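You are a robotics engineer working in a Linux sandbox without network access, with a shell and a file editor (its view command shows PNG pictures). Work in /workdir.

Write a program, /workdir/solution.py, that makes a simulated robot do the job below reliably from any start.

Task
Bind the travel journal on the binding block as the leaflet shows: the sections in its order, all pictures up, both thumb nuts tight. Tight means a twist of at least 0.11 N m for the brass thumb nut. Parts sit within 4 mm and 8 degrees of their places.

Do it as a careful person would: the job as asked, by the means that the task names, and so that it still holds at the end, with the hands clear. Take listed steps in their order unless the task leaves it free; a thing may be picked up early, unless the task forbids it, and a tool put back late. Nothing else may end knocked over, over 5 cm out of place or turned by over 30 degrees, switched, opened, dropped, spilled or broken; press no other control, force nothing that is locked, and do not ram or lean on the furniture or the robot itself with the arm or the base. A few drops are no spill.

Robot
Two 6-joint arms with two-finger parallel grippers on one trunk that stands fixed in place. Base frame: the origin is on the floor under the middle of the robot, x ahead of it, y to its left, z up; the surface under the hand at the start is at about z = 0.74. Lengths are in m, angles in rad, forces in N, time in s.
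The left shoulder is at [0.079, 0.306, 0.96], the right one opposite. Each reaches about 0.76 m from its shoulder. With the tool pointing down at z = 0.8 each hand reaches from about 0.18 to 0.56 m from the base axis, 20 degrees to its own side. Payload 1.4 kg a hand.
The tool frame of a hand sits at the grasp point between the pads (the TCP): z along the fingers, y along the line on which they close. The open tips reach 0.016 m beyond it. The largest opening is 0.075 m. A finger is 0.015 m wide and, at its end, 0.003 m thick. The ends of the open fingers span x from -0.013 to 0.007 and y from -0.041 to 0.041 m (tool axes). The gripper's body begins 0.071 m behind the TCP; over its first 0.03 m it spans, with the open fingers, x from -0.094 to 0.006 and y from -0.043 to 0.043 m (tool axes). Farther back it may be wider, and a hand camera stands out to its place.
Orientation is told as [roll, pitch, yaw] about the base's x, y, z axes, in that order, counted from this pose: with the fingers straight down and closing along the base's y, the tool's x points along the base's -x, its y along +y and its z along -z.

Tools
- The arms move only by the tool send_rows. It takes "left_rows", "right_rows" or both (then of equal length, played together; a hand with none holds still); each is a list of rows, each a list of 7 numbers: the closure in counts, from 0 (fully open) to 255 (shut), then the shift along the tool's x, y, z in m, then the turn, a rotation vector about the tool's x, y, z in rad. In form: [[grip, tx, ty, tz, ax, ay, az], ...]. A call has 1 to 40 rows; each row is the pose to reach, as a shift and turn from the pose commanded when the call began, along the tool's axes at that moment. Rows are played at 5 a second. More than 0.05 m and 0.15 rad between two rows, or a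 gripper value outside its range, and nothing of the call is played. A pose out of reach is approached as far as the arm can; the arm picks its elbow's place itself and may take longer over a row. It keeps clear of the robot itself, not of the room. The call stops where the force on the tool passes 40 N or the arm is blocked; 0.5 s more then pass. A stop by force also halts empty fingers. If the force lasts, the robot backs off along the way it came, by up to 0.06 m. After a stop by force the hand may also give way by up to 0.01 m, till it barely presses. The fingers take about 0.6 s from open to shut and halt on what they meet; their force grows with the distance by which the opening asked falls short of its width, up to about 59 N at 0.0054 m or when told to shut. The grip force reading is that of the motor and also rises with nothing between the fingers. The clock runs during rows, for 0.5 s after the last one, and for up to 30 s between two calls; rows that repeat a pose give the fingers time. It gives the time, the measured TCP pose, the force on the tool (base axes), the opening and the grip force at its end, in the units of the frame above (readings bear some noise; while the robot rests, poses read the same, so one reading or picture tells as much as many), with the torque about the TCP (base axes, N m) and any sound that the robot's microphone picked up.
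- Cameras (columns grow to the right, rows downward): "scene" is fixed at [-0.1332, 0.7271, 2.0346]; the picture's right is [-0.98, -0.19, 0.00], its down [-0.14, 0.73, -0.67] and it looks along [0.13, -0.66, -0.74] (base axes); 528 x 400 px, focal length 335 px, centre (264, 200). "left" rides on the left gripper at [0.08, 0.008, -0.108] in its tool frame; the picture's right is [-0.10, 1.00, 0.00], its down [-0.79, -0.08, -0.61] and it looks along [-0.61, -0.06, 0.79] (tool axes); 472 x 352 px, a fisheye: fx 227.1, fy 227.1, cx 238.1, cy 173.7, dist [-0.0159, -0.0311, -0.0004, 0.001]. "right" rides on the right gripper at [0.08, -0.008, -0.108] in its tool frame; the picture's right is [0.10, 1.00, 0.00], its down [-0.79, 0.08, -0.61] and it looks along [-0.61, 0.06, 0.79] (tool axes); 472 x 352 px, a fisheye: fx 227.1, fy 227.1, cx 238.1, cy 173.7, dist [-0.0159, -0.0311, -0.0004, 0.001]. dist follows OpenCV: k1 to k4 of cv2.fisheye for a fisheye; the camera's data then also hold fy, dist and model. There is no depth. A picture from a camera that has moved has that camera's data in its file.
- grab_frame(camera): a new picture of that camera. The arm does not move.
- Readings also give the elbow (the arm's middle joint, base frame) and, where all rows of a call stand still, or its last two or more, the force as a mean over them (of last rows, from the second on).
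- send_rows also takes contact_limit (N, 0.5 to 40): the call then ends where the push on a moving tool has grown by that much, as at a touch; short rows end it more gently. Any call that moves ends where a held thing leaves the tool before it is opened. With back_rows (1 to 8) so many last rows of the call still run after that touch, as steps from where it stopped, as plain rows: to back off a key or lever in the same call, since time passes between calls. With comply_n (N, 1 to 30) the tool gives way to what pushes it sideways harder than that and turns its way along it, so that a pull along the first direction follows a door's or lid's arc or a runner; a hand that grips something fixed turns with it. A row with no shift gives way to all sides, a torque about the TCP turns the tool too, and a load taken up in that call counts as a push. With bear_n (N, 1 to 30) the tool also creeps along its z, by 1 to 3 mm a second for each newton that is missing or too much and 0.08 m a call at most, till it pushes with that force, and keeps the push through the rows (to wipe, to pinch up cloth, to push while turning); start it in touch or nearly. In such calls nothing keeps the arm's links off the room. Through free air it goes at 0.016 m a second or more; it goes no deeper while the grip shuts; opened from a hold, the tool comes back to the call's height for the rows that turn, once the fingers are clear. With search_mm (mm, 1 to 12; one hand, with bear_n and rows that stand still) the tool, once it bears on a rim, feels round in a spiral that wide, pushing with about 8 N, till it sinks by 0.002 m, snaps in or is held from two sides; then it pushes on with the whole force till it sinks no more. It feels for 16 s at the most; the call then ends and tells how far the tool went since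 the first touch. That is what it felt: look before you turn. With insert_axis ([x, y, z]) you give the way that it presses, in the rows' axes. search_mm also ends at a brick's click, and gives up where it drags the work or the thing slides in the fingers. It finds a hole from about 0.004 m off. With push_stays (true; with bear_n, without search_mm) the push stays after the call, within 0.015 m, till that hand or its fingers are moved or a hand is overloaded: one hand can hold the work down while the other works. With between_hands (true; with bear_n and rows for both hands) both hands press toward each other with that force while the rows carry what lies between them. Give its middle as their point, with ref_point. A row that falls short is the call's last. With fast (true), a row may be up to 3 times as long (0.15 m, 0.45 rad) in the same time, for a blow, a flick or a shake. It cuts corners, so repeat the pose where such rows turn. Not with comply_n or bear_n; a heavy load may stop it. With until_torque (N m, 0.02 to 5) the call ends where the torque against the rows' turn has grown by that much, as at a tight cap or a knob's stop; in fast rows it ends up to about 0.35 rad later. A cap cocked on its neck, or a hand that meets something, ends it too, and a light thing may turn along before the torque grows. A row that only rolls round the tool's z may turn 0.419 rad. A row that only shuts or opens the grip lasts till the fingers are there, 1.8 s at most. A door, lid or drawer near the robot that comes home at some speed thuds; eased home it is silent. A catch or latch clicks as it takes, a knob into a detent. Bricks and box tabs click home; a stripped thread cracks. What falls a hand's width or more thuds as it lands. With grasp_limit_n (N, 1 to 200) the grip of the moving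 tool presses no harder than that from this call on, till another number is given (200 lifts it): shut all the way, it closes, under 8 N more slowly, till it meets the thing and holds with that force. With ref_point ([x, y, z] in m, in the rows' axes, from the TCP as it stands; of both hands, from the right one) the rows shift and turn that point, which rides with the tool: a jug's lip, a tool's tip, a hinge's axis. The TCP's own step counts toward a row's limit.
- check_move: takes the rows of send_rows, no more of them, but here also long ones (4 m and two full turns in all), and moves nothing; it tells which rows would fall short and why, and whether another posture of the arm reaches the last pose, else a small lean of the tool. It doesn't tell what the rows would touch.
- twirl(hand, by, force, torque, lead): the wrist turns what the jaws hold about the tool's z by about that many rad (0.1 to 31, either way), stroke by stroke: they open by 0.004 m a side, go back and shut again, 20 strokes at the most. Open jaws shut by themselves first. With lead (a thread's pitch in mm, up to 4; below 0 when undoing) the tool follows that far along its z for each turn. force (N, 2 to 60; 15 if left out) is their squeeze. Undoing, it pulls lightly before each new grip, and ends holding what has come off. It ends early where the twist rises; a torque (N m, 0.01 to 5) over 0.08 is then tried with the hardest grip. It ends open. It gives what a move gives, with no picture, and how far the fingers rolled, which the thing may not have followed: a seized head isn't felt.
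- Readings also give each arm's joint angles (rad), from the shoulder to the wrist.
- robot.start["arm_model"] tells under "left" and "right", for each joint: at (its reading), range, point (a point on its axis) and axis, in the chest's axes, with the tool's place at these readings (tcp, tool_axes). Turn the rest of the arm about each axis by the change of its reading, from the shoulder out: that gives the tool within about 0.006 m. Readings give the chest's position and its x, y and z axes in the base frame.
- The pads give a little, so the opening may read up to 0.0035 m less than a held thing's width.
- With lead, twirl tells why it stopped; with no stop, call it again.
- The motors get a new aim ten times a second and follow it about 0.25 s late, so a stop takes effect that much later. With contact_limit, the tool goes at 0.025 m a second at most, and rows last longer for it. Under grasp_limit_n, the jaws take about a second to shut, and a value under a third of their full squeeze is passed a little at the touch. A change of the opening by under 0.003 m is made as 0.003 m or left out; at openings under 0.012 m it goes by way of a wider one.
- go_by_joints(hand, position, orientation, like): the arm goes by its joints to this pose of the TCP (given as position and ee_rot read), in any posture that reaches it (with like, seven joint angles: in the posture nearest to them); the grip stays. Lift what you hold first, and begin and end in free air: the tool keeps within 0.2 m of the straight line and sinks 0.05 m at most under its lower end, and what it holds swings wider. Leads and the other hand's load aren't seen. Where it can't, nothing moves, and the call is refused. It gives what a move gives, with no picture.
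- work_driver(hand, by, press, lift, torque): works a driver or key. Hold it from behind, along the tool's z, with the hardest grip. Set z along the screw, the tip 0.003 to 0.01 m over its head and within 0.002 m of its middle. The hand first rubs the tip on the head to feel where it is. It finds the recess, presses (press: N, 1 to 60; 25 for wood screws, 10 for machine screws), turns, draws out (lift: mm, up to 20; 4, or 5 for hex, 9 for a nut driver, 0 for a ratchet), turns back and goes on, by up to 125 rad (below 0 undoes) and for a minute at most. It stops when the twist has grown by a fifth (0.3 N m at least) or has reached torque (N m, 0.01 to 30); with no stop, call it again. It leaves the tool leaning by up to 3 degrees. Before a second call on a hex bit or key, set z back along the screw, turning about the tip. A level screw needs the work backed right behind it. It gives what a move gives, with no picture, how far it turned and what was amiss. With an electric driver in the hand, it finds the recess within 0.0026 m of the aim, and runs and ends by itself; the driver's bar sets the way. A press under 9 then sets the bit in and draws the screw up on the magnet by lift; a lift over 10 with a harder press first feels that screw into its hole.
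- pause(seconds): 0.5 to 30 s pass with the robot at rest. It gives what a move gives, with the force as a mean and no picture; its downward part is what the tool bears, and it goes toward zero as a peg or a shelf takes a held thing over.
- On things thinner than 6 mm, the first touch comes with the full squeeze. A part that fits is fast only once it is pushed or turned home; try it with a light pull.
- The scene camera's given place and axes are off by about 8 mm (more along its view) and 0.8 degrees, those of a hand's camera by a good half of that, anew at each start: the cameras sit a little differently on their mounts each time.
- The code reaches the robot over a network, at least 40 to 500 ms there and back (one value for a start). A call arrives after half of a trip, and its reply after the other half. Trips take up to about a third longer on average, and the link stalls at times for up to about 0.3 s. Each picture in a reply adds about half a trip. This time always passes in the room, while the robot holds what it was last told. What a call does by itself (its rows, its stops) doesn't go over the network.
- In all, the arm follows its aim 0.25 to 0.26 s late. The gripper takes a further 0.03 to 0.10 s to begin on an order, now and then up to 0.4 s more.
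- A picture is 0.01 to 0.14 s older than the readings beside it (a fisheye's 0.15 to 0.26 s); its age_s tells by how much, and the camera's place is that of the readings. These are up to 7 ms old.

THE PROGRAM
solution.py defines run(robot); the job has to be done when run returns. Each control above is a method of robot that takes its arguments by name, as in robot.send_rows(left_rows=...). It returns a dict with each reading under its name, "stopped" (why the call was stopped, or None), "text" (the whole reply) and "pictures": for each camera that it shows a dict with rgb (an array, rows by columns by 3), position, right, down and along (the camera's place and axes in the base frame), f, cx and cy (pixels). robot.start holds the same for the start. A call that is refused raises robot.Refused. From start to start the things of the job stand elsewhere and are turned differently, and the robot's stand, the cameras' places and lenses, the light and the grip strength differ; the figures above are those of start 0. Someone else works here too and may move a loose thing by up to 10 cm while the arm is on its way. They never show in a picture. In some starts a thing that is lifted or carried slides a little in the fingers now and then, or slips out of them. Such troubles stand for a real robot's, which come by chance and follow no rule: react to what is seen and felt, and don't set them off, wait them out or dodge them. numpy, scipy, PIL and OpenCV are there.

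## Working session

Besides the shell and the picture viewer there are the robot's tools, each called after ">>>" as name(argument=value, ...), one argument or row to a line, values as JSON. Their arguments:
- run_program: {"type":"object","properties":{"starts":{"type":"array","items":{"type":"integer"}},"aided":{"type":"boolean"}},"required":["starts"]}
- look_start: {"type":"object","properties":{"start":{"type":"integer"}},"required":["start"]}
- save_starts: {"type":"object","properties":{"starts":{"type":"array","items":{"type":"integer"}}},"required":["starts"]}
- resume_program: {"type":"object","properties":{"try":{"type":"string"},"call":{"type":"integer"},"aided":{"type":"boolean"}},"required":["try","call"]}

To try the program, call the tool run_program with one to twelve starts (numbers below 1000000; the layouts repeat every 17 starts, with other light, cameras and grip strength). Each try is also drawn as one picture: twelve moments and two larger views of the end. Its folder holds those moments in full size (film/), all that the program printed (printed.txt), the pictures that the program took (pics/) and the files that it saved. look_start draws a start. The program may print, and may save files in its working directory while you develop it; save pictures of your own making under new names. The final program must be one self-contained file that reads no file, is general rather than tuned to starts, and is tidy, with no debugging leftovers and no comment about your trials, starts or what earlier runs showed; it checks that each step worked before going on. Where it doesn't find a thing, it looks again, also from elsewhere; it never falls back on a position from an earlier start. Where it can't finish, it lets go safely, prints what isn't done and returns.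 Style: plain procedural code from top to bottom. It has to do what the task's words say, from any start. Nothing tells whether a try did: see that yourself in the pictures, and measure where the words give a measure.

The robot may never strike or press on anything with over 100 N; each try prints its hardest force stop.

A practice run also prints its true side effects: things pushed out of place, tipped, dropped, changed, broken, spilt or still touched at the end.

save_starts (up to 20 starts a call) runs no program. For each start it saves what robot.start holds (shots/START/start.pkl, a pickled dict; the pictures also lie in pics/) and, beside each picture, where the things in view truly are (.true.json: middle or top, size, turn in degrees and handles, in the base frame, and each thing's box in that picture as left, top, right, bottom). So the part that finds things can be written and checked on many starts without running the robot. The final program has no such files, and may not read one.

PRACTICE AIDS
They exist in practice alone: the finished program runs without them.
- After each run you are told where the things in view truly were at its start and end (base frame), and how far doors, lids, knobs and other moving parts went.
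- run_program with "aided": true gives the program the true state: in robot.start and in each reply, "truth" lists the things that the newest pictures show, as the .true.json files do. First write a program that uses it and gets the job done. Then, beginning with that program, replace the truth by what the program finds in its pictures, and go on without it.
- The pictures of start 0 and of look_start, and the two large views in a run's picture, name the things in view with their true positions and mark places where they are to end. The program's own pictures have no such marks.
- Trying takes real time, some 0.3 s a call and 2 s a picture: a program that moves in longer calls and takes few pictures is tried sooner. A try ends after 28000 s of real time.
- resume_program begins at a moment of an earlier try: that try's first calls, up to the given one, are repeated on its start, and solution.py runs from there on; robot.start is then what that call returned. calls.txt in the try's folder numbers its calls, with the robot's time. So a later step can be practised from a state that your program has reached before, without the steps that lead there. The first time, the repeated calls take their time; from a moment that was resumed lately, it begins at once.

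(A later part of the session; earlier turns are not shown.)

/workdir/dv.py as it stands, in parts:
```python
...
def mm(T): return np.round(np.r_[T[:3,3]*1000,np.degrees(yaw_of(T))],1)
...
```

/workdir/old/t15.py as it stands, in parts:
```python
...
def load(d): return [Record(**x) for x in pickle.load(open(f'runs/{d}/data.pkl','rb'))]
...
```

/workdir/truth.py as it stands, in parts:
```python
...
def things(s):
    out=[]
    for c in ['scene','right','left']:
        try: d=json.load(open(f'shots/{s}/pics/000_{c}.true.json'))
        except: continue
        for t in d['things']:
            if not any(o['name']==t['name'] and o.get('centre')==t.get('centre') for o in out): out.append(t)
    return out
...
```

>>> run_program(
  starts=[68,79,75,83,81,72,70,76,73,77,80,71],
  aided=true,
)

```text
start 68: the program ran to its end; ended at 2736 s after 961 calls; force stops 0; side effects: none; picture: runs/038_start68/film.png
truly, at the start (base frame, m): binding block middle [0.523, -0.023, 0.755], turned -92.0 degrees; brass post bar middle [0.682, -0.164, 0.77], turned 166.0 degrees; black back cover middle [0.375, -0.048, 0.756], turned -72.0 degrees; purple journal section middle [0.439, -0.26, 0.756], turned -90.0 degrees; yellow journal section middle [0.484, 0.186, 0.756], turned -81.0 degrees; teal journal section middle [0.745, 0.227, 0.756], turned -81.0 degrees; red journal section middle [0.527, -0.26, 0.756], turned -90.0 degrees; green journal section middle [0.571, 0.2, 0.756], turned -81.0 degrees; pink journal section middle [0.615, -0.259, 0.756], turned -90.0 degrees; blue journal section middle [0.658, 0.213, 0.756], turned -81.0 degrees; orange journal section middle [0.351, -0.26, 0.756], turned -90.0 degrees; brown front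 cover middle [0.644, -0.018, 0.756], turned -100.0 degrees; leather washer middle [0.485, -0.388, 0.758], turned 90.0 degrees; leather washer middle [0.535, -0.388, 0.758], turned 90.0 degrees; brass thumb nut middle [0.52, -0.454, 0.746], turned -93.0 degrees; brass thumb nut middle [0.338, -0.392, 0.746], turned -54.0 degrees
truly, at the end (base frame, m): binding block middle [0.521, -0.023, 0.755], turned -94.0 degrees; black back cover middle [0.521, -0.022, 0.772], turned -93.0 degrees; purple journal section middle [0.522, -0.022, 0.775], turned -93.0 degrees; yellow journal section middle [0.521, -0.022, 0.779], turned -93.0 degrees; teal journal section middle [0.522, -0.022, 0.783], turned -93.0 degrees; red journal section middle [0.522, -0.022, 0.787], turned -93.0 degrees; green journal section middle [0.522, -0.022, 0.791], turned -93.0 degrees; pink journal section middle [0.522, -0.022, 0.795], turned -93.0 degrees; blue journal section middle [0.522, -0.022, 0.799], turned -94.0 degrees; orange journal section middle [0.522, -0.022, 0.803], turned -94.0 degrees; brown front cover middle [0.522, -0.022, 0.807], turned -94.0 degrees; leather washer middle [0.507, 0.051, 0.811], turned -56.0 degrees; leather washer middle [0.544, 0.05, 0.811], turned 180.0 degrees; brass thumb nut middle [0.544, 0.049, 0.82], turned 116.0 degrees; brass thumb nut middle [0.508, 0.052, 0.82], turned 132.0 degrees; red paint tube middle [0.425, -0.549, 0.75], turned -82.0 degrees
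truly, parts that move: white card box left side turns from 90 (shut) to 0 (open) degrees: 0 at the start, 0 to 0 on the way, 0 at the end
The journal is bound.
calls 961 t 2736 pictures 200 mishaps 1

start 79: the program ran to its end; ended at 1827 s after 628 calls; force stops 0; side effects: none; picture: runs/038_start79/film.png
truly, at the start (base frame, m): binding block middle [0.355, 0.092, 0.755], turned 98.0 degrees; brass post bar middle [0.554, -0.325, 0.778], turned 134.0 degrees; black back cover middle [0.221, 0.074, 0.756], turned -101.0 degrees; purple journal section middle [0.311, -0.137, 0.756], turned -95.0 degrees; yellow journal section middle [0.224, 0.306, 0.756], turned -82.0 degrees; teal journal section middle [0.485, 0.345, 0.756], turned -82.0 degrees; red journal section middle [0.398, -0.145, 0.756], turned -95.0 degrees; green journal section middle [0.311, 0.319, 0.756], turned -82.0 degrees; pink journal section middle [0.486, -0.153, 0.756], turned -95.0 degrees; blue journal section middle [0.398, 0.332, 0.756], turned -82.0 degrees; orange journal section middle [0.223, -0.13, 0.756], turned -95.0 degrees; brown front cover middle [0.482, 0.086, 0.756], turned -78.0 degrees; leather washer middle [0.425, -0.316, 0.758], turned 97.0 degrees; leather washer middle [0.475, -0.31, 0.758], turned 97.0 degrees; brass thumb nut middle [0.285, -0.249, 0.746], turned -85.0 degrees; drying rest middle [0.221, 0.074, 0.747], turned -101.0 degrees
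truly, at the end (base frame, m): binding block middle [0.357, 0.092, 0.755], turned 96.0 degrees; purple journal section middle [0.359, 0.092, 0.775], turned 94.0 degrees; yellow journal section middle [0.359, 0.092, 0.779], turned 94.0 degrees; teal journal section middle [0.36, 0.092, 0.783], turned 95.0 degrees; red journal section middle [0.359, 0.092, 0.787], turned 94.0 degrees; green journal section middle [0.359, 0.092, 0.791], turned 94.0 degrees; pink journal section middle [0.359, 0.092, 0.795], turned 95.0 degrees; orange journal section middle [0.359, 0.092, 0.803], turned 94.0 degrees; brown front cover middle [0.359, 0.092, 0.807], turned 94.0 degrees; leather washer middle [0.347, 0.017, 0.811], turned -73.0 degrees; leather washer middle [0.383, 0.021, 0.811], turned 141.0 degrees; brass thumb nut middle [0.347, 0.017, 0.821], turned -25.0 degrees; brass thumb nut middle [0.383, 0.021, 0.826], turned 175.0 degrees; red paint tube middle [0.275, -0.449, 0.75], turned -82.0 degrees; yellow paint tube middle [0.35, -0.449, 0.75], turned -96.0 degrees; white card box left front ear middle [0.264, -0.581, 0.741], turned to -0.0 degrees (shut 90.0, open 0.0)
truly, parts that move: white card box left front ear turns from 90 (shut) to 0 (open) degrees: -0 at the start, -0 to -0 on the way, -0 at the end; white card box left side turns from 90 (shut) to 0 (open) degrees: 0 at the start, 0 to 0 on the way, 0 at the end
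Stopped, as there is no room to look. Not done: the second nut tight; the first nut tight; the second nut tight; the stack evened up again.
calls 628 t 1827 pictures 149 mishaps 7

start 75: the program ran to its end; ended at 2356 s after 873 calls; force stops 0; side effects: none; picture: runs/038_start75/film.png
truly, at the start (base frame, m): binding block middle [0.512, 0.017, 0.755], turned -96.0 degrees; brass post bar middle [0.618, -0.409, 0.77], turned 21.0 degrees; black back cover middle [0.387, 0.039, 0.756], turned -91.0 degrees; purple journal section middle [0.441, -0.193, 0.756], turned -94.0 degrees; yellow journal section middle [0.369, 0.236, 0.756], turned -83.0 degrees; teal journal section middle [0.631, 0.269, 0.756], turned -83.0 degrees; red journal section middle [0.529, -0.199, 0.756], turned -94.0 degrees; green journal section middle [0.456, 0.247, 0.756], turned -83.0 degrees; pink journal section middle [0.616, -0.206, 0.756], turned -94.0 degrees; blue journal section middle [0.543, 0.258, 0.756], turned -83.0 degrees; orange journal section middle [0.353, -0.186, 0.756], turned -94.0 degrees; brown front cover middle [0.664, -0.009, 0.756], turned -100.0 degrees; leather washer middle [0.485, -0.338, 0.758], turned 90.0 degrees; leather washer middle [0.535, -0.338, 0.758], turned 90.0 degrees; brass thumb nut middle [0.48, -0.412, 0.746], turned -169.0 degrees; brass thumb nut middle [0.325, -0.305, 0.746], turned -111.0 degrees
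truly, at the end (base frame, m): binding block middle [0.512, 0.017, 0.755], turned -96.0 degrees; black back cover middle [0.511, 0.018, 0.772], turned -96.0 degrees; purple journal section middle [0.512, 0.018, 0.775], turned -97.0 degrees; yellow journal section middle [0.512, 0.018, 0.779], turned -96.0 degrees; teal journal section middle [0.512, 0.018, 0.783], turned -97.0 degrees; red journal section middle [0.512, 0.018, 0.787], turned -96.0 degrees; green journal section middle [0.512, 0.018, 0.791], turned -96.0 degrees; pink journal section middle [0.512, 0.018, 0.795], turned -96.0 degrees; blue journal section middle [0.511, 0.018, 0.799], turned -96.0 degrees; orange journal section middle [0.512, 0.018, 0.803], turned -96.0 degrees; brown front cover middle [0.512, 0.018, 0.807], turned -97.0 degrees; leather washer middle [0.502, 0.092, 0.811], turned 165.0 degrees; leather washer middle [0.538, 0.089, 0.811], turned 65.0 degrees; brass thumb nut middle [0.502, 0.092, 0.82], turned -99.0 degrees; brass thumb nut middle [0.538, 0.088, 0.82], turned 0.0 degrees; red paint tube middle [0.425, -0.499, 0.75], turned -82.0 degrees
truly, parts that move: white card box left front ear turns from 90 (shut) to 0 (open) degrees: -0 at the start, -0 to -0 on the way, -0 at the end
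The journal is bound.
calls 873 t 2356 pictures 187 mishaps 0

start 83: the program ran to its end; ended at 2171 s after 825 calls; force stops 0; side effects: none; picture: runs/038_start83/film.png
truly, at the start (base frame, m): binding block middle [0.518, 0.042, 0.755], turned -99.0 degrees; brass post bar middle [0.594, -0.406, 0.77], turned -69.0 degrees; black back cover middle [0.363, 0.032, 0.756], turned -103.0 degrees; purple journal section middle [0.459, -0.2, 0.756], turned -84.0 degrees; yellow journal section middle [0.364, 0.246, 0.756], turned -84.0 degrees; teal journal section middle [0.627, 0.272, 0.756], turned -84.0 degrees; red journal section middle [0.547, -0.191, 0.756], turned -84.0 degrees; green journal section middle [0.452, 0.255, 0.756], turned -84.0 degrees; pink journal section middle [0.634, -0.182, 0.756], turned -84.0 degrees; blue journal section middle [0.539, 0.263, 0.756], turned -84.0 degrees; orange journal section middle [0.372, -0.209, 0.756], turned -84.0 degrees; brown front cover middle [0.655, 0.013, 0.756], turned -94.0 degrees; leather washer middle [0.485, -0.338, 0.758], turned 90.0 degrees; leather washer middle [0.535, -0.338, 0.758], turned 90.0 degrees; brass thumb nut middle [0.34, -0.087, 0.746], turned 32.0 degrees; brass thumb nut middle [0.427, -0.395, 0.746], turned 144.0 degrees
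truly, at the end (base frame, m): binding block middle [0.518, 0.042, 0.755], turned -99.0 degrees; black back cover middle [0.518, 0.043, 0.772], turned -99.0 degrees; purple journal section middle [0.518, 0.043, 0.775], turned -99.0 degrees; yellow journal section middle [0.518, 0.043, 0.779], turned -99.0 degrees; teal journal section middle [0.518, 0.043, 0.783], turned -99.0 degrees; red journal section middle [0.518, 0.042, 0.787], turned -99.0 degrees; green journal section middle [0.518, 0.043, 0.791], turned -99.0 degrees; pink journal section middle [0.518, 0.043, 0.795], turned -99.0 degrees; blue journal section middle [0.518, 0.043, 0.799], turned -99.0 degrees; orange journal section middle [0.518, 0.043, 0.803], turned -100.0 degrees; brown front cover middle [0.518, 0.043, 0.807], turned -99.0 degrees; leather washer middle [0.512, 0.118, 0.811], turned -33.0 degrees; leather washer middle [0.548, 0.112, 0.811], turned -168.0 degrees; brass thumb nut middle [0.547, 0.111, 0.82], turned 63.0 degrees; brass thumb nut middle [0.512, 0.118, 0.82], turned 7.0 degrees; red paint tube middle [0.425, -0.499, 0.75], turned -82.0 degrees
truly, parts that move: white card box left front ear turns from 90 (shut) to 0 (open) degrees: -0 at the start, -0 to -0 on the way, -0 at the end
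The journal is bound.
calls 825 t 2171 pictures 177 mishaps 1

start 81: the program ran to its end; ended at 2051 s after 775 calls; force stops 0; side effects: none; picture: runs/038_start81/film.png
truly, at the start (base frame, m): binding block middle [0.518, 0.096, 0.755], turned -96.0 degrees; brass post bar middle [0.576, -0.342, 0.77], turned -108.0 degrees; black back cover middle [0.375, 0.103, 0.756], turned -108.0 degrees; purple journal section middle [0.465, -0.129, 0.756], turned -90.0 degrees; yellow journal section middle [0.377, 0.343, 0.756], turned -99.0 degrees; teal journal section middle [0.638, 0.302, 0.756], turned -99.0 degrees; red journal section middle [0.553, -0.13, 0.756], turned -90.0 degrees; green journal section middle [0.464, 0.329, 0.756], turned -99.0 degrees; pink journal section middle [0.641, -0.13, 0.756], turned -90.0 degrees; blue journal section middle [0.551, 0.316, 0.756], turned -99.0 degrees; orange journal section middle [0.377, -0.129, 0.756], turned -90.0 degrees; brown front cover middle [0.676, 0.112, 0.756], turned -86.0 degrees; leather washer middle [0.438, -0.274, 0.758], turned 93.0 degrees; leather washer middle [0.488, -0.271, 0.758], turned 93.0 degrees; brass thumb nut middle [0.378, -0.368, 0.746], turned 34.0 degrees; drying rest middle [0.375, 0.103, 0.747], turned -108.0 degrees
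truly, at the end (base frame, m): binding block middle [0.518, 0.096, 0.755], turned -96.0 degrees; black back cover middle [0.517, 0.096, 0.772], turned -96.0 degrees; purple journal section middle [0.517, 0.096, 0.775], turned -96.0 degrees; yellow journal section middle [0.517, 0.096, 0.779], turned -96.0 degrees; teal journal section middle [0.518, 0.096, 0.783], turned -97.0 degrees; red journal section middle [0.517, 0.096, 0.787], turned -96.0 degrees; green journal section middle [0.518, 0.096, 0.791], turned -97.0 degrees; pink journal section middle [0.517, 0.096, 0.795], turned -96.0 degrees; blue journal section middle [0.517, 0.097, 0.799], turned -96.0 degrees; orange journal section middle [0.517, 0.097, 0.803], turned -96.0 degrees; brown front cover middle [0.516, 0.096, 0.807], turned -97.0 degrees; leather washer middle [0.507, 0.171, 0.811], turned -46.0 degrees; leather washer middle [0.543, 0.167, 0.811], turned 150.0 degrees; brass thumb nut middle [0.543, 0.166, 0.82], turned -101.0 degrees; brass thumb nut middle [0.507, 0.171, 0.82], turned 92.0 degrees; red paint tube middle [0.425, -0.448, 0.75], turned -82.0 degrees
truly, parts that move: white card box left front ear turns from 90 (shut) to 0 (open) degrees: -0 at the start, -0 to -0 on the way, -0 at the end
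The journal is bound.
calls 775 t 2051 pictures 174 mishaps 0

start 72: the program ran to its end; ended at 180 s after 71 calls; force stops 0; side effects: none; picture: runs/038_start72/film.png
truly, at the start (base frame, m): binding block middle [0.451, 0.174, 0.755], turned -86.0 degrees; brass post bar middle [0.719, -0.143, 0.746], turned 43.0 degrees; black back cover middle [0.318, 0.199, 0.756], turned -102.0 degrees; purple journal section middle [0.407, -0.038, 0.756], turned -88.0 degrees; yellow journal section middle [0.353, 0.433, 0.756], turned -102.0 degrees; teal journal section middle [0.611, 0.378, 0.756], turned -102.0 degrees; red journal section middle [0.495, -0.035, 0.756], turned -88.0 degrees; green journal section middle [0.439, 0.415, 0.756], turned -102.0 degrees; pink journal section middle [0.582, -0.031, 0.756], turned -88.0 degrees; blue journal section middle [0.525, 0.397, 0.756], turned -102.0 degrees; orange journal section middle [0.319, -0.041, 0.756], turned -88.0 degrees; brown front cover middle [0.617, 0.183, 0.756], turned -77.0 degrees; leather washer middle [0.549, -0.214, 0.758], turned 99.0 degrees; leather washer middle [0.598, -0.206, 0.758], turned 99.0 degrees; brass thumb nut middle [0.284, -0.19, 0.746], turned 90.0 degrees; brass thumb nut middle [0.257, 0.005, 0.746], turned 159.0 degrees
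truly, at the end (base frame, m): binding block middle [0.451, 0.174, 0.755], turned -86.0 degrees; brass post bar middle [0.736, -0.125, 0.746], turned 105.0 degrees; black back cover middle [0.318, 0.199, 0.756], turned -102.0 degrees; purple journal section middle [0.407, -0.038, 0.756], turned -88.0 degrees; yellow journal section middle [0.353, 0.433, 0.756], turned -102.0 degrees; teal journal section middle [0.611, 0.378, 0.756], turned -102.0 degrees; red journal section middle [0.495, -0.035, 0.756], turned -88.0 degrees; green journal section middle [0.439, 0.415, 0.756], turned -102.0 degrees; pink journal section middle [0.582, -0.031, 0.756], turned -88.0 degrees; blue journal section middle [0.525, 0.397, 0.756], turned -102.0 degrees; orange journal section middle [0.319, -0.041, 0.756], turned -88.0 degrees; brown front cover middle [0.617, 0.183, 0.756], turned -77.0 degrees; leather washer middle [0.549, -0.214, 0.758], turned 99.0 degrees; leather washer middle [0.598, -0.206, 0.758], turned 99.0 degrees; brass thumb nut middle [0.284, -0.19, 0.746], turned 90.0 degrees; brass thumb nut middle [0.257, 0.005, 0.746], turned 159.0 degrees
truly, parts that move: white card box left side turns from 90 (shut) to 0 (open) degrees: 0 at the start, 0 to 0 on the way, 0 at the end; white card box left back ear turns from 90 (shut) to 0 (open) degrees: 0 at the start, 0 to 0 on the way, 0 at the end; white card box left front ear turns from 90 (shut) to 0 (open) degrees: -0 at the start, -0 to -0 on the way, -0 at the end
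Stopped, as there is no way to take the bar. Not done: the post bar in its pocket; the back cover laid on; the purple section laid on; the yellow section laid on; the teal section laid on; the red section laid on; the green section laid on; the pink section laid on; the blue section laid on; the orange section laid on; the front cover laid on; the first washer on; the second washer on; the first nut on; the second nut on; the stack evened up; the first nut tight; the second nut tight; the first nut tight; the second nut tight; the stack evened up again.
calls 71 t 180 pictures 22 mishaps 6

start 70: the program ran to its end; ended at 1987 s after 790 calls; force stops 0; side effects: none; picture: runs/038_start70/film.png
truly, at the start (base frame, m): binding block middle [0.507, 0.015, 0.755], turned -97.0 degrees; brass post bar middle [0.347, -0.328, 0.77], turned -156.0 degrees; black back cover middle [0.361, 0.006, 0.756], turned -77.0 degrees; purple journal section middle [0.461, -0.195, 0.756], turned -90.0 degrees; yellow journal section middle [0.394, 0.313, 0.756], turned -107.0 degrees; teal journal section middle [0.646, 0.234, 0.756], turned -107.0 degrees; red journal section middle [0.549, -0.195, 0.756], turned -90.0 degrees; green journal section middle [0.478, 0.286, 0.756], turned -107.0 degrees; pink journal section middle [0.637, -0.195, 0.756], turned -90.0 degrees; blue journal section middle [0.562, 0.26, 0.756], turned -107.0 degrees; orange journal section middle [0.373, -0.195, 0.756], turned -90.0 degrees; brown front cover middle [0.634, 0.033, 0.756], turned -78.0 degrees; leather washer middle [0.518, -0.328, 0.758], turned 91.0 degrees; leather washer middle [0.568, -0.328, 0.758], turned 91.0 degrees; brass thumb nut middle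 [0.708, -0.383, 0.746], turned -103.0 degrees; brass thumb nut middle [0.402, -0.423, 0.746], turned 36.0 degrees
truly, at the end (base frame, m): binding block middle [0.507, 0.015, 0.755], turned -97.0 degrees; black back cover middle [0.507, 0.016, 0.772], turned -97.0 degrees; purple journal section middle [0.507, 0.015, 0.775], turned -97.0 degrees; yellow journal section middle [0.507, 0.015, 0.779], turned -97.0 degrees; teal journal section middle [0.507, 0.015, 0.783], turned -96.0 degrees; red journal section middle [0.507, 0.015, 0.787], turned -97.0 degrees; green journal section middle [0.507, 0.015, 0.791], turned -97.0 degrees; pink journal section middle [0.506, 0.015, 0.795], turned -96.0 degrees; blue journal section middle [0.506, 0.016, 0.799], turned -97.0 degrees; orange journal section middle [0.506, 0.016, 0.803], turned -97.0 degrees; brown front cover middle [0.506, 0.016, 0.807], turned -97.0 degrees; leather washer middle [0.533, 0.085, 0.811], turned 161.0 degrees; leather washer middle [0.497, 0.09, 0.811], turned -25.0 degrees; brass thumb nut middle [0.533, 0.085, 0.82], turned 25.0 degrees; brass thumb nut middle [0.497, 0.09, 0.82], turned -106.0 degrees; red paint tube middle [0.425, -0.499, 0.75], turned -82.0 degrees
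truly, parts that move: white card box left front ear turns from 90 (shut) to 0 (open) degrees: -0 at the start, -0 to -0 on the way, -0 at the end; white card box left side turns from 90 (shut) to 0 (open) degrees: 0 at the start, 0 to 0 on the way, 0 at the end; white card box inner wall turns from 90 (shut) to 0 (open) degrees: 0 at the start, 0 to 0 on the way, 0 at the end
The journal is bound.
calls 790 t 1986 pictures 184 mishaps 0

start 76: the program ran to its end; ended at 1812 s after 766 calls; force stops 0; side effects: none; picture: runs/038_start76/film.png
truly, at the start (base frame, m): binding block middle [0.498, 0.091, 0.755], turned -84.0 degrees; brass post bar middle [0.492, -0.361, 0.77], turned 105.0 degrees; black back cover middle [0.369, 0.078, 0.756], turned -81.0 degrees; purple journal section middle [0.462, -0.132, 0.756], turned -95.0 degrees; yellow journal section middle [0.385, 0.349, 0.756], turned -99.0 degrees; teal journal section middle [0.646, 0.307, 0.756], turned -99.0 degrees; red journal section middle [0.549, -0.14, 0.756], turned -95.0 degrees; green journal section middle [0.472, 0.335, 0.756], turned -99.0 degrees; pink journal section middle [0.637, -0.148, 0.756], turned -95.0 degrees; blue journal section middle [0.559, 0.321, 0.756], turned -99.0 degrees; orange journal section middle [0.374, -0.124, 0.756], turned -95.0 degrees; brown front cover middle [0.615, 0.057, 0.756], turned -84.0 degrees; leather washer middle [0.486, -0.282, 0.758], turned 90.0 degrees; leather washer middle [0.536, -0.282, 0.758], turned 90.0 degrees; drying rest middle [0.369, 0.078, 0.747], turned -81.0 degrees; red paint tube middle [0.425, -0.449, 0.75], turned -82.0 degrees
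truly, at the end (base frame, m): binding block middle [0.498, 0.091, 0.755], turned -85.0 degrees; brass post bar middle [0.491, 0.164, 0.796], turned 94.0 degrees; black back cover middle [0.498, 0.091, 0.772], turned -85.0 degrees; purple journal section middle [0.498, 0.091, 0.775], turned -85.0 degrees; yellow journal section middle [0.498, 0.091, 0.779], turned -85.0 degrees; teal journal section middle [0.498, 0.091, 0.783], turned -85.0 degrees; red journal section middle [0.498, 0.091, 0.787], turned -84.0 degrees; green journal section middle [0.498, 0.091, 0.791], turned -85.0 degrees; pink journal section middle [0.497, 0.09, 0.795], turned -85.0 degrees; blue journal section middle [0.498, 0.091, 0.799], turned -84.0 degrees; orange journal section middle [0.497, 0.091, 0.803], turned -85.0 degrees; brown front cover middle [0.497, 0.091, 0.807], turned -85.0 degrees; leather washer middle [0.509, 0.165, 0.811], turned 156.0 degrees; leather washer middle [0.473, 0.162, 0.811], turned -9.0 degrees; brass thumb nut middle [0.509, 0.165, 0.82], turned -86.0 degrees; brass thumb nut middle [0.473, 0.162, 0.82], turned -175.0 degrees
truly, parts that move: white card box left front ear turns from 90 (shut) to 0 (open) degrees: -0 at the start, -0 to -0 on the way, -0 at the end; white card box inner wall turns from 90 (shut) to 0 (open) degrees: 0 at the start, 0 to 0 on the way, 0 at the end
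The journal is bound.
calls 766 t 1812 pictures 172 mishaps 0

start 73: the program ran to its end; ended at 1882 s after 684 calls; force stops 0; side effects: none; picture: runs/038_start73/film.png
truly, at the start (base frame, m): binding block middle [0.366, 0.013, 0.755], turned -89.0 degrees; brass post bar middle [0.519, -0.366, 0.77], turned -75.0 degrees; black back cover middle [0.25, 0.062, 0.756], turned -103.0 degrees; purple journal section middle [0.297, -0.195, 0.756], turned -92.0 degrees; yellow journal section middle [0.214, 0.269, 0.756], turned -88.0 degrees; teal journal section middle [0.478, 0.278, 0.756], turned -88.0 degrees; red journal section middle [0.384, -0.199, 0.756], turned -92.0 degrees; green journal section middle [0.302, 0.272, 0.756], turned -88.0 degrees; pink journal section middle [0.472, -0.202, 0.756], turned -92.0 degrees; blue journal section middle [0.39, 0.275, 0.756], turned -88.0 degrees; orange journal section middle [0.209, -0.192, 0.756], turned -92.0 degrees; brown front cover middle [0.5, -0.011, 0.756], turned -100.0 degrees; leather washer middle [0.287, -0.354, 0.758], turned 94.0 degrees; leather washer middle [0.337, -0.35, 0.758], turned 94.0 degrees; brass thumb nut middle [0.233, -0.068, 0.746], turned -12.0 degrees; brass thumb nut middle [0.471, -0.46, 0.746], turned 52.0 degrees
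truly, at the end (base frame, m): binding block middle [0.366, 0.013, 0.755], turned -89.0 degrees; brass post bar middle [0.365, 0.086, 0.796], turned -90.0 degrees; black back cover middle [0.365, 0.013, 0.772], turned -90.0 degrees; purple journal section middle [0.365, 0.013, 0.775], turned -90.0 degrees; yellow journal section middle [0.365, 0.013, 0.779], turned -90.0 degrees; teal journal section middle [0.365, 0.013, 0.783], turned -90.0 degrees; red journal section middle [0.365, 0.013, 0.787], turned -90.0 degrees; green journal section middle [0.365, 0.012, 0.791], turned -90.0 degrees; pink journal section middle [0.365, 0.012, 0.795], turned -90.0 degrees; blue journal section middle [0.364, 0.013, 0.799], turned -90.0 degrees; orange journal section middle [0.364, 0.013, 0.803], turned -90.0 degrees; brown front cover middle [0.364, 0.013, 0.807], turned -90.0 degrees; leather washer middle [0.347, 0.087, 0.811], turned 44.0 degrees; leather washer middle [0.383, 0.086, 0.811], turned -29.0 degrees; brass thumb nut middle [0.383, 0.086, 0.82], turned -33.0 degrees; brass thumb nut middle [0.347, 0.086, 0.82], turned 60.0 degrees
truly, parts that move: white card box left front ear turns from 90 (shut) to 0 (open) degrees: -0 at the start, -0 to -0 on the way, -0 at the end
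The journal is bound.
calls 684 t 1882 pictures 160 mishaps 0

start 77: the program ran to its end; ended at 1724 s after 731 calls; force stops 0; side effects: none; picture: runs/038_start77/film.png
truly, at the start (base frame, m): binding block middle [0.486, 0.167, 0.755], turned -89.0 degrees; brass post bar middle [0.557, -0.255, 0.77], turned -159.0 degrees; black back cover middle [0.366, 0.168, 0.756], turned -96.0 degrees; purple journal section middle [0.417, -0.039, 0.756], turned -93.0 degrees; yellow journal section middle [0.337, 0.397, 0.756], turned -94.0 degrees; teal journal section middle [0.6, 0.381, 0.756], turned -94.0 degrees; red journal section middle [0.505, -0.044, 0.756], turned -93.0 degrees; green journal section middle [0.425, 0.392, 0.756], turned -94.0 degrees; pink journal section middle [0.593, -0.049, 0.756], turned -93.0 degrees; blue journal section middle [0.512, 0.386, 0.756], turned -94.0 degrees; orange journal section middle [0.33, -0.034, 0.756], turned -93.0 degrees; brown front cover middle [0.604, 0.167, 0.756], turned -87.0 degrees; leather washer middle [0.435, -0.188, 0.758], turned 90.0 degrees; leather washer middle [0.485, -0.188, 0.758], turned 90.0 degrees; brass thumb nut middle [0.274, -0.147, 0.746], turned -106.0 degrees; brass thumb nut middle [0.338, -0.2, 0.754], turned 6.0 degrees
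truly, at the end (base frame, m): binding block middle [0.486, 0.167, 0.755], turned -89.0 degrees; brass post bar middle [0.485, 0.24, 0.796], turned 90.0 degrees; black back cover middle [0.485, 0.167, 0.772], turned -91.0 degrees; purple journal section middle [0.484, 0.168, 0.775], turned -90.0 degrees; yellow journal section middle [0.484, 0.168, 0.779], turned -90.0 degrees; red journal section middle [0.484, 0.167, 0.787], turned -90.0 degrees; green journal section middle [0.484, 0.167, 0.791], turned -90.0 degrees; pink journal section middle [0.484, 0.167, 0.795], turned -90.0 degrees; blue journal section middle [0.484, 0.167, 0.799], turned -90.0 degrees; orange journal section middle [0.484, 0.167, 0.803], turned -91.0 degrees; brown front cover middle [0.485, 0.167, 0.807], turned -90.0 degrees; leather washer middle [0.502, 0.24, 0.811], turned -33.0 degrees; leather washer middle [0.466, 0.24, 0.811], turned -37.0 degrees; brass thumb nut middle [0.467, 0.24, 0.82], turned 86.0 degrees; brass thumb nut middle [0.503, 0.24, 0.82], turned -147.0 degrees; white card box left front ear middle [0.364, -0.481, 0.741], turned to -0.0 degrees (shut 90.0, open 0.0)
truly, parts that move: white card box left front ear turns from 90 (shut) to 0 (open) degrees: -0 at the start, -0 to -0 on the way, -0 at the end; white card box left back ear turns from 90 (shut) to 0 (open) degrees: 0 at the start, 0 to 0 on the way, 0 at the end; white card box inner wall turns from 90 (shut) to 0 (open) degrees: 0 at the start, 0 to 0 on the way, 0 at the end; white card box front wall turns from 90 (shut) to 0 (open) degrees: -0 at the start, -0 to -0 on the way, -0 at the end; white card box left side turns from 90 (shut) to 0 (open) degrees: 0 at the start, 0 to 0 on the way,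 0 at the end
The journal is bound.
calls 731 t 1724 pictures 168 mishaps 0

start 80: the program ran to its end; ended at 1743 s after 751 calls; force stops 0; side effects: none; picture: runs/038_start80/film.png
truly, at the start (base frame, m): binding block middle [0.46, 0.123, 0.755], turned -89.0 degrees; brass post bar middle [0.275, -0.22, 0.77], turned -153.0 degrees; black back cover middle [0.334, 0.161, 0.756], turned -68.0 degrees; purple journal section middle [0.412, -0.091, 0.756], turned -94.0 degrees; yellow journal section middle [0.325, 0.363, 0.756], turned -85.0 degrees; teal journal section middle [0.588, 0.387, 0.756], turned -85.0 degrees; red journal section middle [0.5, -0.097, 0.756], turned -94.0 degrees; green journal section middle [0.413, 0.371, 0.756], turned -85.0 degrees; pink journal section middle [0.588, -0.104, 0.756], turned -94.0 degrees; blue journal section middle [0.5, 0.379, 0.756], turned -85.0 degrees; orange journal section middle [0.325, -0.084, 0.756], turned -94.0 degrees; brown front cover middle [0.574, 0.163, 0.756], turned -101.0 degrees; leather washer middle [0.435, -0.236, 0.758], turned 90.0 degrees; leather washer middle [0.485, -0.237, 0.758], turned 90.0 degrees; brass thumb nut middle [0.519, -0.298, 0.746], turned -159.0 degrees; brass thumb nut middle [0.664, -0.327, 0.746], turned -149.0 degrees
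truly, at the end (base frame, m): binding block middle [0.46, 0.123, 0.755], turned -89.0 degrees; brass post bar middle [0.458, 0.196, 0.796], turned 90.0 degrees; purple journal section middle [0.459, 0.123, 0.775], turned -90.0 degrees; yellow journal section middle [0.459, 0.124, 0.779], turned -89.0 degrees; teal journal section middle [0.459, 0.123, 0.783], turned -90.0 degrees; red journal section middle [0.459, 0.123, 0.787], turned -89.0 degrees; green journal section middle [0.459, 0.123, 0.791], turned -90.0 degrees; pink journal section middle [0.458, 0.123, 0.795], turned -90.0 degrees; orange journal section middle [0.458, 0.123, 0.803], turned -90.0 degrees; brown front cover middle [0.458, 0.123, 0.807], turned -90.0 degrees; leather washer middle [0.441, 0.196, 0.811], turned 162.0 degrees; leather washer middle [0.477, 0.196, 0.811], turned 124.0 degrees; brass thumb nut middle [0.476, 0.196, 0.82], turned -139.0 degrees; brass thumb nut middle [0.44, 0.196, 0.82], turned 132.0 degrees; red paint tube middle [0.375, -0.399, 0.75], turned -82.0 degrees; white card box left front ear middle [0.364, -0.531, 0.741], turned to -0.0 degrees (shut 90.0, open 0.0)
truly, parts that move: white card box left front ear turns from 90 (shut) to 0 (open) degrees: -0 at the start, -0 to -0 on the way, -0 at the end; white card box inner wall turns from 90 (shut) to 0 (open) degrees: 0 at the start, 0 to 0 on the way, 0 at the end
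The journal is bound.
calls 751 t 1743 pictures 171 mishaps 1

start 71: the program ran to its end; ended at 1933 s after 757 calls; force stops 0; side effects: none; picture: runs/038_start71/film.png
truly, at the start (base frame, m): binding block middle [0.46, 0.064, 0.755], turned -99.0 degrees; brass post bar middle [0.309, -0.304, 0.77], turned -116.0 degrees; black back cover middle [0.305, 0.105, 0.756], turned -93.0 degrees; purple journal section middle [0.384, -0.153, 0.756], turned -89.0 degrees; yellow journal section middle [0.334, 0.378, 0.756], turned -102.0 degrees; teal journal section middle [0.592, 0.324, 0.756], turned -102.0 degrees; red journal section middle [0.472, -0.151, 0.756], turned -89.0 degrees; green journal section middle [0.42, 0.36, 0.756], turned -102.0 degrees; pink journal section middle [0.56, -0.149, 0.756], turned -89.0 degrees; blue journal section middle [0.506, 0.342, 0.756], turned -102.0 degrees; orange journal section middle [0.296, -0.154, 0.756], turned -89.0 degrees; brown front cover middle [0.602, 0.058, 0.756], turned -104.0 degrees; leather washer middle [0.474, -0.288, 0.758], turned 90.0 degrees; leather washer middle [0.524, -0.288, 0.758], turned 90.0 degrees; brass thumb nut middle [0.589, -0.264, 0.754], turned 152.0 degrees; brass thumb nut middle [0.572, -0.385, 0.746], turned 157.0 degrees
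truly, at the end (base frame, m): binding block middle [0.46, 0.064, 0.755], turned -99.0 degrees; brass post bar middle [0.47, 0.136, 0.796], turned -99.0 degrees; black back cover middle [0.46, 0.064, 0.772], turned -99.0 degrees; purple journal section middle [0.459, 0.065, 0.775], turned -99.0 degrees; yellow journal section middle [0.459, 0.064, 0.779], turned -99.0 degrees; teal journal section middle [0.459, 0.064, 0.783], turned -99.0 degrees; red journal section middle [0.459, 0.065, 0.787], turned -99.0 degrees; green journal section middle [0.459, 0.065, 0.791], turned -99.0 degrees; pink journal section middle [0.459, 0.064, 0.795], turned -99.0 degrees; blue journal section middle [0.459, 0.065, 0.799], turned -98.0 degrees; orange journal section middle [0.459, 0.065, 0.803], turned -99.0 degrees; brown front cover middle [0.459, 0.065, 0.807], turned -99.0 degrees; leather washer middle [0.453, 0.139, 0.811], turned -60.0 degrees; leather washer middle [0.488, 0.134, 0.811], turned 35.0 degrees; brass thumb nut middle [0.453, 0.139, 0.82], turned 27.0 degrees; brass thumb nut middle [0.488, 0.133, 0.82], turned -12.0 degrees
truly, parts that move: white card box left front ear turns from 90 (shut) to 0 (open) degrees: -0 at the start, -0 to -0 on the way, -0 at the end
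The journal is bound.
calls 757 t 1933 pictures 173 mishaps 1
```

```bash
cd /workdir; grep "!!\|STOPPED\|SOUND" runs/038_start*/trace.txt | cut -c10-190; echo; grep -v "fit_outline" runs/038_start72/trace.txt | head -60 | cut -c1-170
```

```text
start68/trace.txt: 920   2635  !! tighten: the second nut is not to be seen on its post
start71/trace.txt: 392    969  !! put_washer: the second washer has tipped in the fingers
start72/trace.txt:  57    142   !! stand_bar_on_block: there is no way to take the bar
start72/trace.txt:  59    147   !! stand_bar_on_block: there is no way to take the bar
start72/trace.txt:  61    152   !! stand_bar_on_block: there is no way to take the bar
start72/trace.txt:  63    158   !! stand_bar_on_block: there is no way to take the bar
start72/trace.txt:  65    164   !! stand_bar_on_block: there is no way to take the bar
start72/trace.txt:  67    169   !! stand_bar_on_block: there is no way to take the bar
start79/trace.txt: 315    919   !! slide: the right arm was stopped: a pose was out of reach
start79/trace.txt: 614   1796  !! plan_strokes: no hand can turn the second nut
start79/trace.txt: 616   1801   !! find_block: there is no room to look
start79/trace.txt: 618   1805   !! find_block: there is no room to look
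start79/trace.txt: 620   1809   !! find_block: there is no room to look
start79/trace.txt: 622   1813   !! find_block: there is no room to look
start79/trace.txt: 624   1817   !! find_block: there is no room to look
start80/trace.txt: 579   1333  [STOPPED send_rows: stopped in row 8 (left hand): the held thing left the tool; the commanded pose is now the measured one]
start80/trace.txt: 581   1335  !! swing: the left arm was stopped: stopped in row 8 (left hand): the held thing left the tool; the commanded pose is now the measured one
start83/trace.txt: 315    793  !! lay_plate: there is no way to take the front

   0      0 survey 
  38     98 ## checkpoint 0
  38     98 set_bar 
  38     98  inspect_small bar
  41    108   fit_small  -> fit s0.83 v1.00 m0.83 <699.8 -164.7 746.6 y-136.1 l82.7>
  43    112   fit_small  -> fit s0.74 v1.00 m0.74 <697.3 -160.7 744.8 y-136.0 l82.3>
  43    112   inspect_small -> True
  43    112  stand_bar_on_block (,)
  43    112   plan_move  -> R c5.2 p[0. 0. 2.] t50 r-0 y0 via<445.7 159.5 785.0 y-105.0 l83.0>
  43    112   plan_move  -> R c5.3 p[0. 0. 2.] t45 r-0 y0 via<348.0 -193.9 755.0 y-90.0 l83.0>
  43    112   pick bar R c5.2 p[0. 0. 2.] t50 r-0 y0 via<445.7 159.5 785.0 y-105.0 l83.0>
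  45    120    fit_small  -> fit s0.40 v1.00 m0.40 <695.1 -163.5 745.4 y-147.9 l81.2>
  45    120    see bar -> <695.1 -163.5 745.4 y-147.9 l81.2>
  49    127    settle  -> 1.777
  50    129    shut -> 4.0
  52    133    pick -> False
  52    133   inspect_small bar
  55    139    fit_small  -> fit s0.21 v1.00 m0.00 <698.1 -158.2 750.9 y-135.3 l81.3>
  57    142    fit_small  -> fit s0.97 v1.00 m0.96 <746.3 -152.2 744.6 y-76.2 l82.9>
  57    142    inspect_small -> True
  57    142   plan_move  -> None
  57    142   plan_move  -> None
  57    142   plan_slide  -> None
  57    142   !! stand_bar_on_block: there is no way to take the bar
  57    142 free_hands 
  59    147 set_bar 
  59    147  stand_bar_on_block (,)
  59    147   plan_move  -> None
  59    147   plan_move  -> None
  59    147   plan_slide  -> None
  59    147   !! stand_bar_on_block: there is no way to take the bar
  59    147 free_hands 
  61    152 set_bar 
  61    152  stand_bar_on_block (,)
  61    152   plan_move  -> None
  61    152   plan_move  -> None
  61    152   plan_slide  -> None
  61    152   !! stand_bar_on_block: there is no way to take the bar
  61    152 free_hands 
  63    158 set_bar 
  63    158  stand_bar_on_block (,)
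  63    158   plan_move  -> None
  63    158   plan_move  -> None
  63    158   plan_slide  -> None
  63    158   !! stand_bar_on_block: there is no way to take the bar
  63    158 free_hands 
  65    164 set_bar 
  65    164  stand_bar_on_block (,)
  65    164   plan_move  -> None
  65    164   plan_move  -> None
  65    164   plan_slide  -> None
  65    164   !! stand_bar_on_block: there is no way to take the bar
  65    164 free_hands 
  67    169 set_bar 
  67    169  stand_bar_on_block (,)
  67    169   plan_move  -> None
  67    169   plan_move  -> None
  67    169   plan_slide  -> None
  67    169   !! stand_bar_on_block: there is no way to take the bar
  67    169 clear_away 
```

```bash
cd /workdir && sed -n '/checkpoint 15/,$p' runs/038_start79/trace.txt | cut -c1-150 | head -120
```

```text
 486   1396 ## checkpoint 15
 486   1396 square_stack 
 486   1396  find_block 
 491   1410   fit_outline  -> fit s1.00 v0.24 m0.00 <354.3 94.1 768.4 y98.0 l0.1>
 491   1410   fit_outline  -> fit s1.00 v0.24 m0.00 <354.3 94.1 768.4 y98.0 l0.0>
 491   1410   see block 0.12 -> <354.3 94.1 768.4 y98.0 l0.0>
 491   1410  plan_move  -> L c0.0 p[-35.   0.  12.] t0 r0 y180
 493   1415  fit_outline  -> fit s0.93 v0.25 m0.00 <355.2 92.7 770.3 y98.0 l1.0>
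 493   1415  fit_outline  -> fit s0.97 v0.25 m0.00 <354.7 93.1 770.5 y97.9 l0.2>
 493   1415  see block 0.12 -> <354.7 93.1 770.5 y97.9 l0.0>
 493   1415  settle  -> 0.9233
 495   1424  settle  -> 0.57
 496   1427  shut -> 55.9
 498   1431 ## checkpoint 16
 498   1431 tighten first nut
 498   1431  find_block 
 500   1436   fit_outline  -> fit s1.00 v0.48 m0.00 <353.6 92.5 768.7 y98.0 l0.1>
 500   1436   fit_outline  -> fit s1.00 v0.48 m0.00 <353.6 92.6 768.7 y98.0 l0.0>
 500   1436   see block 0.12 -> <353.6 92.6 768.7 y98.0 l0.0>
 500   1436  plan_strokes  -> R t0 -1.26..2.88
 504   1453  fit_small  -> fit s0.84 v1.00 m0.84 <346.2 15.5 826.2 y98.1 l0.0>
 506   1458  fit_outline  -> fit s0.63 v1.00 m0.00 <345.1 15.8 826.0 y0.6 l0.0>
 507   1460  settle  -> 0.3777
 508   1462  shut -> 15.4
 508   1462  grip_nut  -> [345.1  15.8 826. ]
 510   1472  swing  -> 0.04
 513   1485  swing  -> -0.04
 514   1485  fit_outline  -> fit s0.71 v1.00 m0.00 <347.0 13.9 825.3 y-4.3 l0.0>
 516   1489  settle  -> 0.6696
 517   1491  shut -> 14.8
 517   1491  grip_nut  -> [347.   13.9 825.3]
 519   1501  swing  -> 0.03
 522   1514  swing  -> -0.02
 523   1514  fit_outline  -> fit s0.74 v1.00 m0.00 <346.7 13.7 824.7 y-1.9 l0.0>
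 525   1518  settle  -> 1.573
 526   1520  shut -> 15.2
 526   1520  grip_nut  -> [346.7  13.7 824.7]
 528   1530  swing  -> 0.03
 531   1542  swing  -> 0.02
 532   1542  fit_outline  -> fit s0.74 v1.00 m0.00 <346.4 13.3 824.0 y64.7 l0.0>
 533   1545  settle  -> 0.3982
 534   1547  shut -> 14.8
 534   1547  grip_nut  -> [346.4  13.3 824. ]
 536   1557  swing  -> 0.02
 539   1570  swing  -> 0
 540   1570  fit_outline  -> fit s0.63 v1.00 m0.00 <346.7 13.3 823.4 y-9.8 l0.0>
 542   1574  settle  -> 0.6485
 543   1576  shut -> 15.4
 543   1576  grip_nut  -> [346.7  13.3 823.4]
 545   1586  swing  -> 0.02
 548   1599  swing  -> -0.01
 549   1599  fit_outline  -> fit s0.58 v1.00 m0.00 <346.6 14.2 822.7 y-12.8 l0.0>
 551   1603  settle  -> 0.8794
 552   1605  shut -> 14.8
 552   1605  grip_nut  -> [346.6  14.2 822.7]
 554   1615  swing  -> 0.03
 557   1627  swing  -> 0
 558   1627  fit_outline  -> fit s0.61 v1.00 m0.00 <345.5 13.7 822.1 y26.0 l0.0>
 559   1630  settle  -> 0.6976
 560   1632  shut -> 15.0
 560   1632  grip_nut  -> [345.5  13.7 822. ]
 562   1642  swing  -> 0.03
 565   1654  swing  -> 0.01
 566   1654  fit_outline  -> fit s0.53 v1.00 m0.00 <346.3 13.6 821.4 y-16.8 l0.0>
 567   1657  settle  -> 0.6081
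 568   1659  shut -> 16.1
 568   1659  grip_nut  -> [346.3  13.6 821.4]
 570   1669  swing  -> 0.04
 573   1682  swing  -> -0.02
 574   1682  fit_outline  -> fit s0.55 v1.00 m0.00 <346.2 13.1 820.7 y-28.2 l0.0>
 574   1682  settle  -> 0.9273
 575   1685  shut -> 16.1
 575   1685  grip_nut  -> [346.2  13.1 820.7]
 577   1695  swing  -> 0.02
 580   1707  swing  -> -0.04
 581   1707  fit_outline  -> fit s0.63 v0.92 m0.00 <345.7 14.6 820.1 y52.4 l0.0>
 582   1710  settle  -> 0.5399
 583   1712  shut -> 16.5
 583   1712  grip_nut  -> [345.7  14.6 820.1]
 585   1722  swing  -> 0.07
 588   1734  swing  -> -0.05
 589   1734  fit_outline  -> fit s0.61 v1.00 m0.00 <345.7 14.4 819.8 y26.1 l0.0>
 590   1737  settle  -> 0.792
 591   1739  shut -> 15.6
 591   1739  grip_nut  -> [345.7  14.4 819.8]
 592   1741  swing  -> 0.05
 593   1744  swing  -> 0.05
 594   1746  swing  -> 0.07
 595   1748  swing  -> 0.01
 596   1751  swing  -> 0.02
 597   1753  swing  -> 0.04
 598   1756  swing  -> 0.06
 599   1758  swing  -> 0.03
 600   1761  swing  -> 0.04
 601   1763  swing  -> 0.03
 602   1765  swing  -> 0.02
 603   1768  swing  -> 0.05
 604   1770  swing  -> 0.02
 605   1773  swing  -> 0.05
 606   1775  swing  -> 0.06
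 607   1778  swing  -> 0.12
 608   1780  swing  -> 0.28
 610   1784 ## checkpoint 17
 610   1784 tighten second nut
 610   1784  find_block 
 614   1796   fit_outline  -> fit s1.00 v0.20 m0.00 <356.4 93.1 768.7 y96.4 l0.2>
 614   1796   fit_outline  -> fit s1.00 v0.20 m0.00 <356.4 93.1 768.7 y96.4 l0.0>
 614   1796   see block 0.12 -> <356.4 93.1 768.7 y96.4 l0.0>
 614   1796  !! plan_strokes: no hand can turn the second nut
 614   1796 free_hands 
 616   1801 tighten second nut
 616   1801  find_block 
 616   1801   !! find_block: there is no room to look
 616   1801 free_hands 
 618   1805 tighten second nut
 618   1805  find_block 
 618   1805   !! find_block: there is no room to look
 618   1805 free_hands 
 620   1809 tighten second nut
 620   1809  find_block 
```

```bash
cd /workdir && cat > t68.py <<'EOF'
from dv import *
for d in sorted(glob.glob('runs/%s/dev.pkl'%sys.argv[1])):
    d=d.split('/')[1]; D=pickle.load(open(f'runs/{d}/dev.pkl','rb')); out=[]; last=None
    for v in D['views']:
        if v['tag'].startswith(('grip_nut','tighten','park')) or 'look_at' in v['tag'] and 'nut' in v['tag']:
            ts=sorted([t for t in v['truth'] if 'nut' in t['name'] and t['centre'][2]>0.81],key=lambda t:t['centre'][0])
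            if len(ts)==2:
                s='/'.join(f"{t['centre'][2]*1e3-800:.0f}" for t in ts)
                if s!=last: out.append(s); last=s
    L=open(f'runs/{d}/trace.txt').read().split('tighten ')[1:]
    print(d[4:],' '.join(out),'|',[x.count('grip_nut') for x in L])
EOF
python t68.py '038_*'; python - <<'EOF'
from dv import *
n,job=pickle.load(open('runs/038_start79/ck_end.pkl','rb')); print({h:a.berth for h,a in job.arms.items()},job.errors*1e3)
for k,t in job.things.items(): print(k,mm(t.T),end='; ')
EOF
sed -n 1,60p src/30_arms.py; sed -n '/^def body_room/,/^$/p' src/*.py
```

```text
start68 52/26 26/26 26/25 26/24 26/23 26/22 26/21 26/20 25/20 24/20 23/20 22/20 21/20 20/20 | [21, 17, 1, 0, 1]
start70 55/26 26/26 26/25 26/24 26/23 26/22 26/21 26/20 25/20 24/20 23/20 22/20 21/20 20/20 | [20, 15, 1, 1]
start71 49/26 26/26 26/25 26/24 26/23 26/22 26/21 26/20 25/20 24/20 23/20 22/20 21/20 20/20 | [11, 11, 1, 1]
start72  | []
start73 52/26 26/26 26/25 26/24 26/23 26/22 26/21 26/20 25/20 24/20 23/20 22/20 21/20 20/20 | [11, 11, 1, 1]
start75 49/26 26/26 26/25 26/24 26/23 26/22 26/21 26/20 25/20 24/20 23/20 22/20 21/20 20/20 | [19, 11, 1, 1]
start76 51/26 26/26 26/25 26/24 26/23 26/22 26/21 26/20 25/20 24/20 23/20 22/20 21/20 20/20 | [11, 11, 1, 1]
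start77 50/26 26/26 26/25 26/24 26/23 26/22 26/21 26/20 25/20 24/20 23/20 22/20 21/20 20/20 | [11, 11, 1, 1]
start79 26/52 26/26 25/26 24/26 23/26 22/26 21/26 | [11, 0, 0, 0, 0, 0, 0]
start80 47/26 26/26 26/25 26/24 26/23 26/22 26/21 26/20 25/20 24/20 23/20 22/20 21/20 20/20 | [10, 2, 11, 1, 1]
start81 52/26 26/26 26/25 26/24 26/23 26/22 26/21 26/20 25/20 24/20 23/20 22/20 21/20 20/20 | [16, 11, 1, 1]
start83 51/26 26/26 26/25 26/24 26/23 26/22 26/21 26/20 25/20 24/20 23/20 22/20 21/20 20/20 | [17, 11, 1, 1]
{'left': 0.022, 'right': 0.024999999999999998} [  7.63 -10.     9.21  35.94  38.89 -84.16   0.02  -0.51   0.89   0.98  -0.    -0.12   2.19   2.8   -0.69  -7.11  -0.37   9.48  36.84 -31.42  45.04  -0.02   0.51   0.41   1.01   0.62   0.     0.17   0.6    0.24]
block [808.3 144.  770.   96.4]; bar [816.5  71.5 766.   96.4]; back [808.3 144.  773.5  96.4]; purple [808.3 144.  777.5  96.4]; yellow [808.3 144.  781.5  96.4]; teal [808.3 144.  785.5  96.4]; red [808.3 144.  789.5  96.4]; green [808.3 144.  793.5  96.4]; pink [808.3 144.  797.5  96.4]; blue [808.3 144.  801.5  96.4]; orange [808.3 144.  805.5  96.4]; front [808.3 144.  809.   96.4]; first washer [798.6  69.5 811.5  96.4]; second washer [834.4  73.5 811.5  96.4]; first nut [798.6  69.5 819.8  96.4]; second nut [834.4  73.5 826.   96.4]; 

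# ---------------------------------------------------------------- moving the soft arms

FULL_OPENING = 0.075
GEAR_PLAY = 1e-3 * np.array([2.8, 0, 0, 0.5, 1.6, 1.1])
WORK_POSTURE = np.array([0.0, 0.6, 1.55, 1.0, np.pi / 2, 0.0])
JOINT_GIVE = 1e-3 * np.array([0, 7.0, -5.6, -17.0, -13.6, 0])


def camera_pose(picture):
    axes = np.array([picture["right"], picture["down"], picture["along"]]).T
    return pose(picture["position"], turn(turn_of(axes)))


def new_arm(hand, start):
    q, picture = read_joints(start, hand), start["pictures"][hand]
    tool = forward(hand, q)
    mount = inverse(tool) @ camera_pose(picture)
    return Record(hand=hand, q=q, joints=start[hand + "_joint angles"], play=np.zeros(6), command=tool, calls=0, sense=np.zeros(6),
                  gap=FULL_OPENING, opening=FULL_OPENING, twist=0.0, berth=0.022, held=None, mount=mount,
                  lens=make_lens(picture), gains=np.ones(3), offsets=np.zeros(6), shift=np.zeros(3), wrist=np.eye(4))


def tool_at(arm, q):
    """Where the fingers truly are when the joints read q."""
    return shifted(forward(arm.hand, q + arm.offsets + JOINT_GIVE * (q - WORK_POSTURE)), arm.shift) @ arm.wrist


def tool_of(arm):
    return tool_at(arm, arm.q + arm.play)


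def joints_at(arm, T):
    q = joints_for(arm.hand, shifted(T @ inverse(arm.wrist), -arm.shift)) - arm.offsets
    return WORK_POSTURE + (q - WORK_POSTURE) / (1 + JOINT_GIVE)


def joint_room(q):
    """How far the joint nearest to its limit is from it."""
    return np.minimum(q - JOINT_LOW, JOINT_HIGH - q).min(-1)


def body_room(arm, q, gap=FULL_OPENING):
    """How far the hand may still come toward the robot's crossbeam and shoulders."""
    tips = gap / 2 + 0.0035
    corners = [(x, side * y, z) for side in (1, -1) for x, y, z in (
        (0.006, tips, 0.016), (-0.006, tips, 0.016), (0.006, tips + 0.014, -0.035), (-0.114, 0.045, -0.035), (0.095, 0.012, -0.121),
        (-0.053, 0.063, -0.054), (0.001, 0.063, -0.054), (-0.053, 0.063, -0.067), (0.001, 0.063, -0.067))]
    x, y, z = np.moveaxis(apply(forward(arm.hand, q), corners), -1, 0)
    beam = np.linalg.norm(np.maximum([x - BEAM_FRONT, np.abs(y) - 0.426, z - BEAM_TOP, BEAM_BOTTOM - z], 0), axis=0)
    shoulder = np.linalg.norm([x - SHOULDER_X, np.abs(y) - SHOULDER_Y, np.maximum(z - 1.0, 0)], axis=0) - 0.05
    return np.minimum(beam, shoulder).min(-1) - arm.berth


def room_at(arm, poses, gap=FULL_OPENING):
    """The joint angles for many poses, and the room that is left there; a millimetre from the body counts as 0.02 rad."""
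    q = joints_at(arm, poses)
    room = joint_room(q)
    near = (poses[..., 0, 3] < 0.35) & (room > -0.1)
def body_room(arm, q, gap=FULL_OPENING):
    """How far the hand may still come toward the robot's crossbeam and shoulders."""
    tips = gap / 2 + 0.0035
    corners = [(x, side * y, z) for side in (1, -1) for x, y, z in (
        (0.006, tips, 0.016), (-0.006, tips, 0.016), (0.006, tips + 0.014, -0.035), (-0.114, 0.045, -0.035), (0.095, 0.012, -0.121),
        (-0.053, 0.063, -0.054), (0.001, 0.063, -0.054), (-0.053, 0.063, -0.067), (0.001, 0.063, -0.067))]
    x, y, z = np.moveaxis(apply(forward(arm.hand, q), corners), -1, 0)
    beam = np.linalg.norm(np.maximum([x - BEAM_FRONT, np.abs(y) - 0.426, z - BEAM_TOP, BEAM_BOTTOM - z], 0), axis=0)
    shoulder = np.linalg.norm([x - SHOULDER_X, np.abs(y) - SHOULDER_Y, np.maximum(z - 1.0, 0)], axis=0) - 0.05
    return np.minimum(beam, shoulder).min(-1) - arm.berth
```

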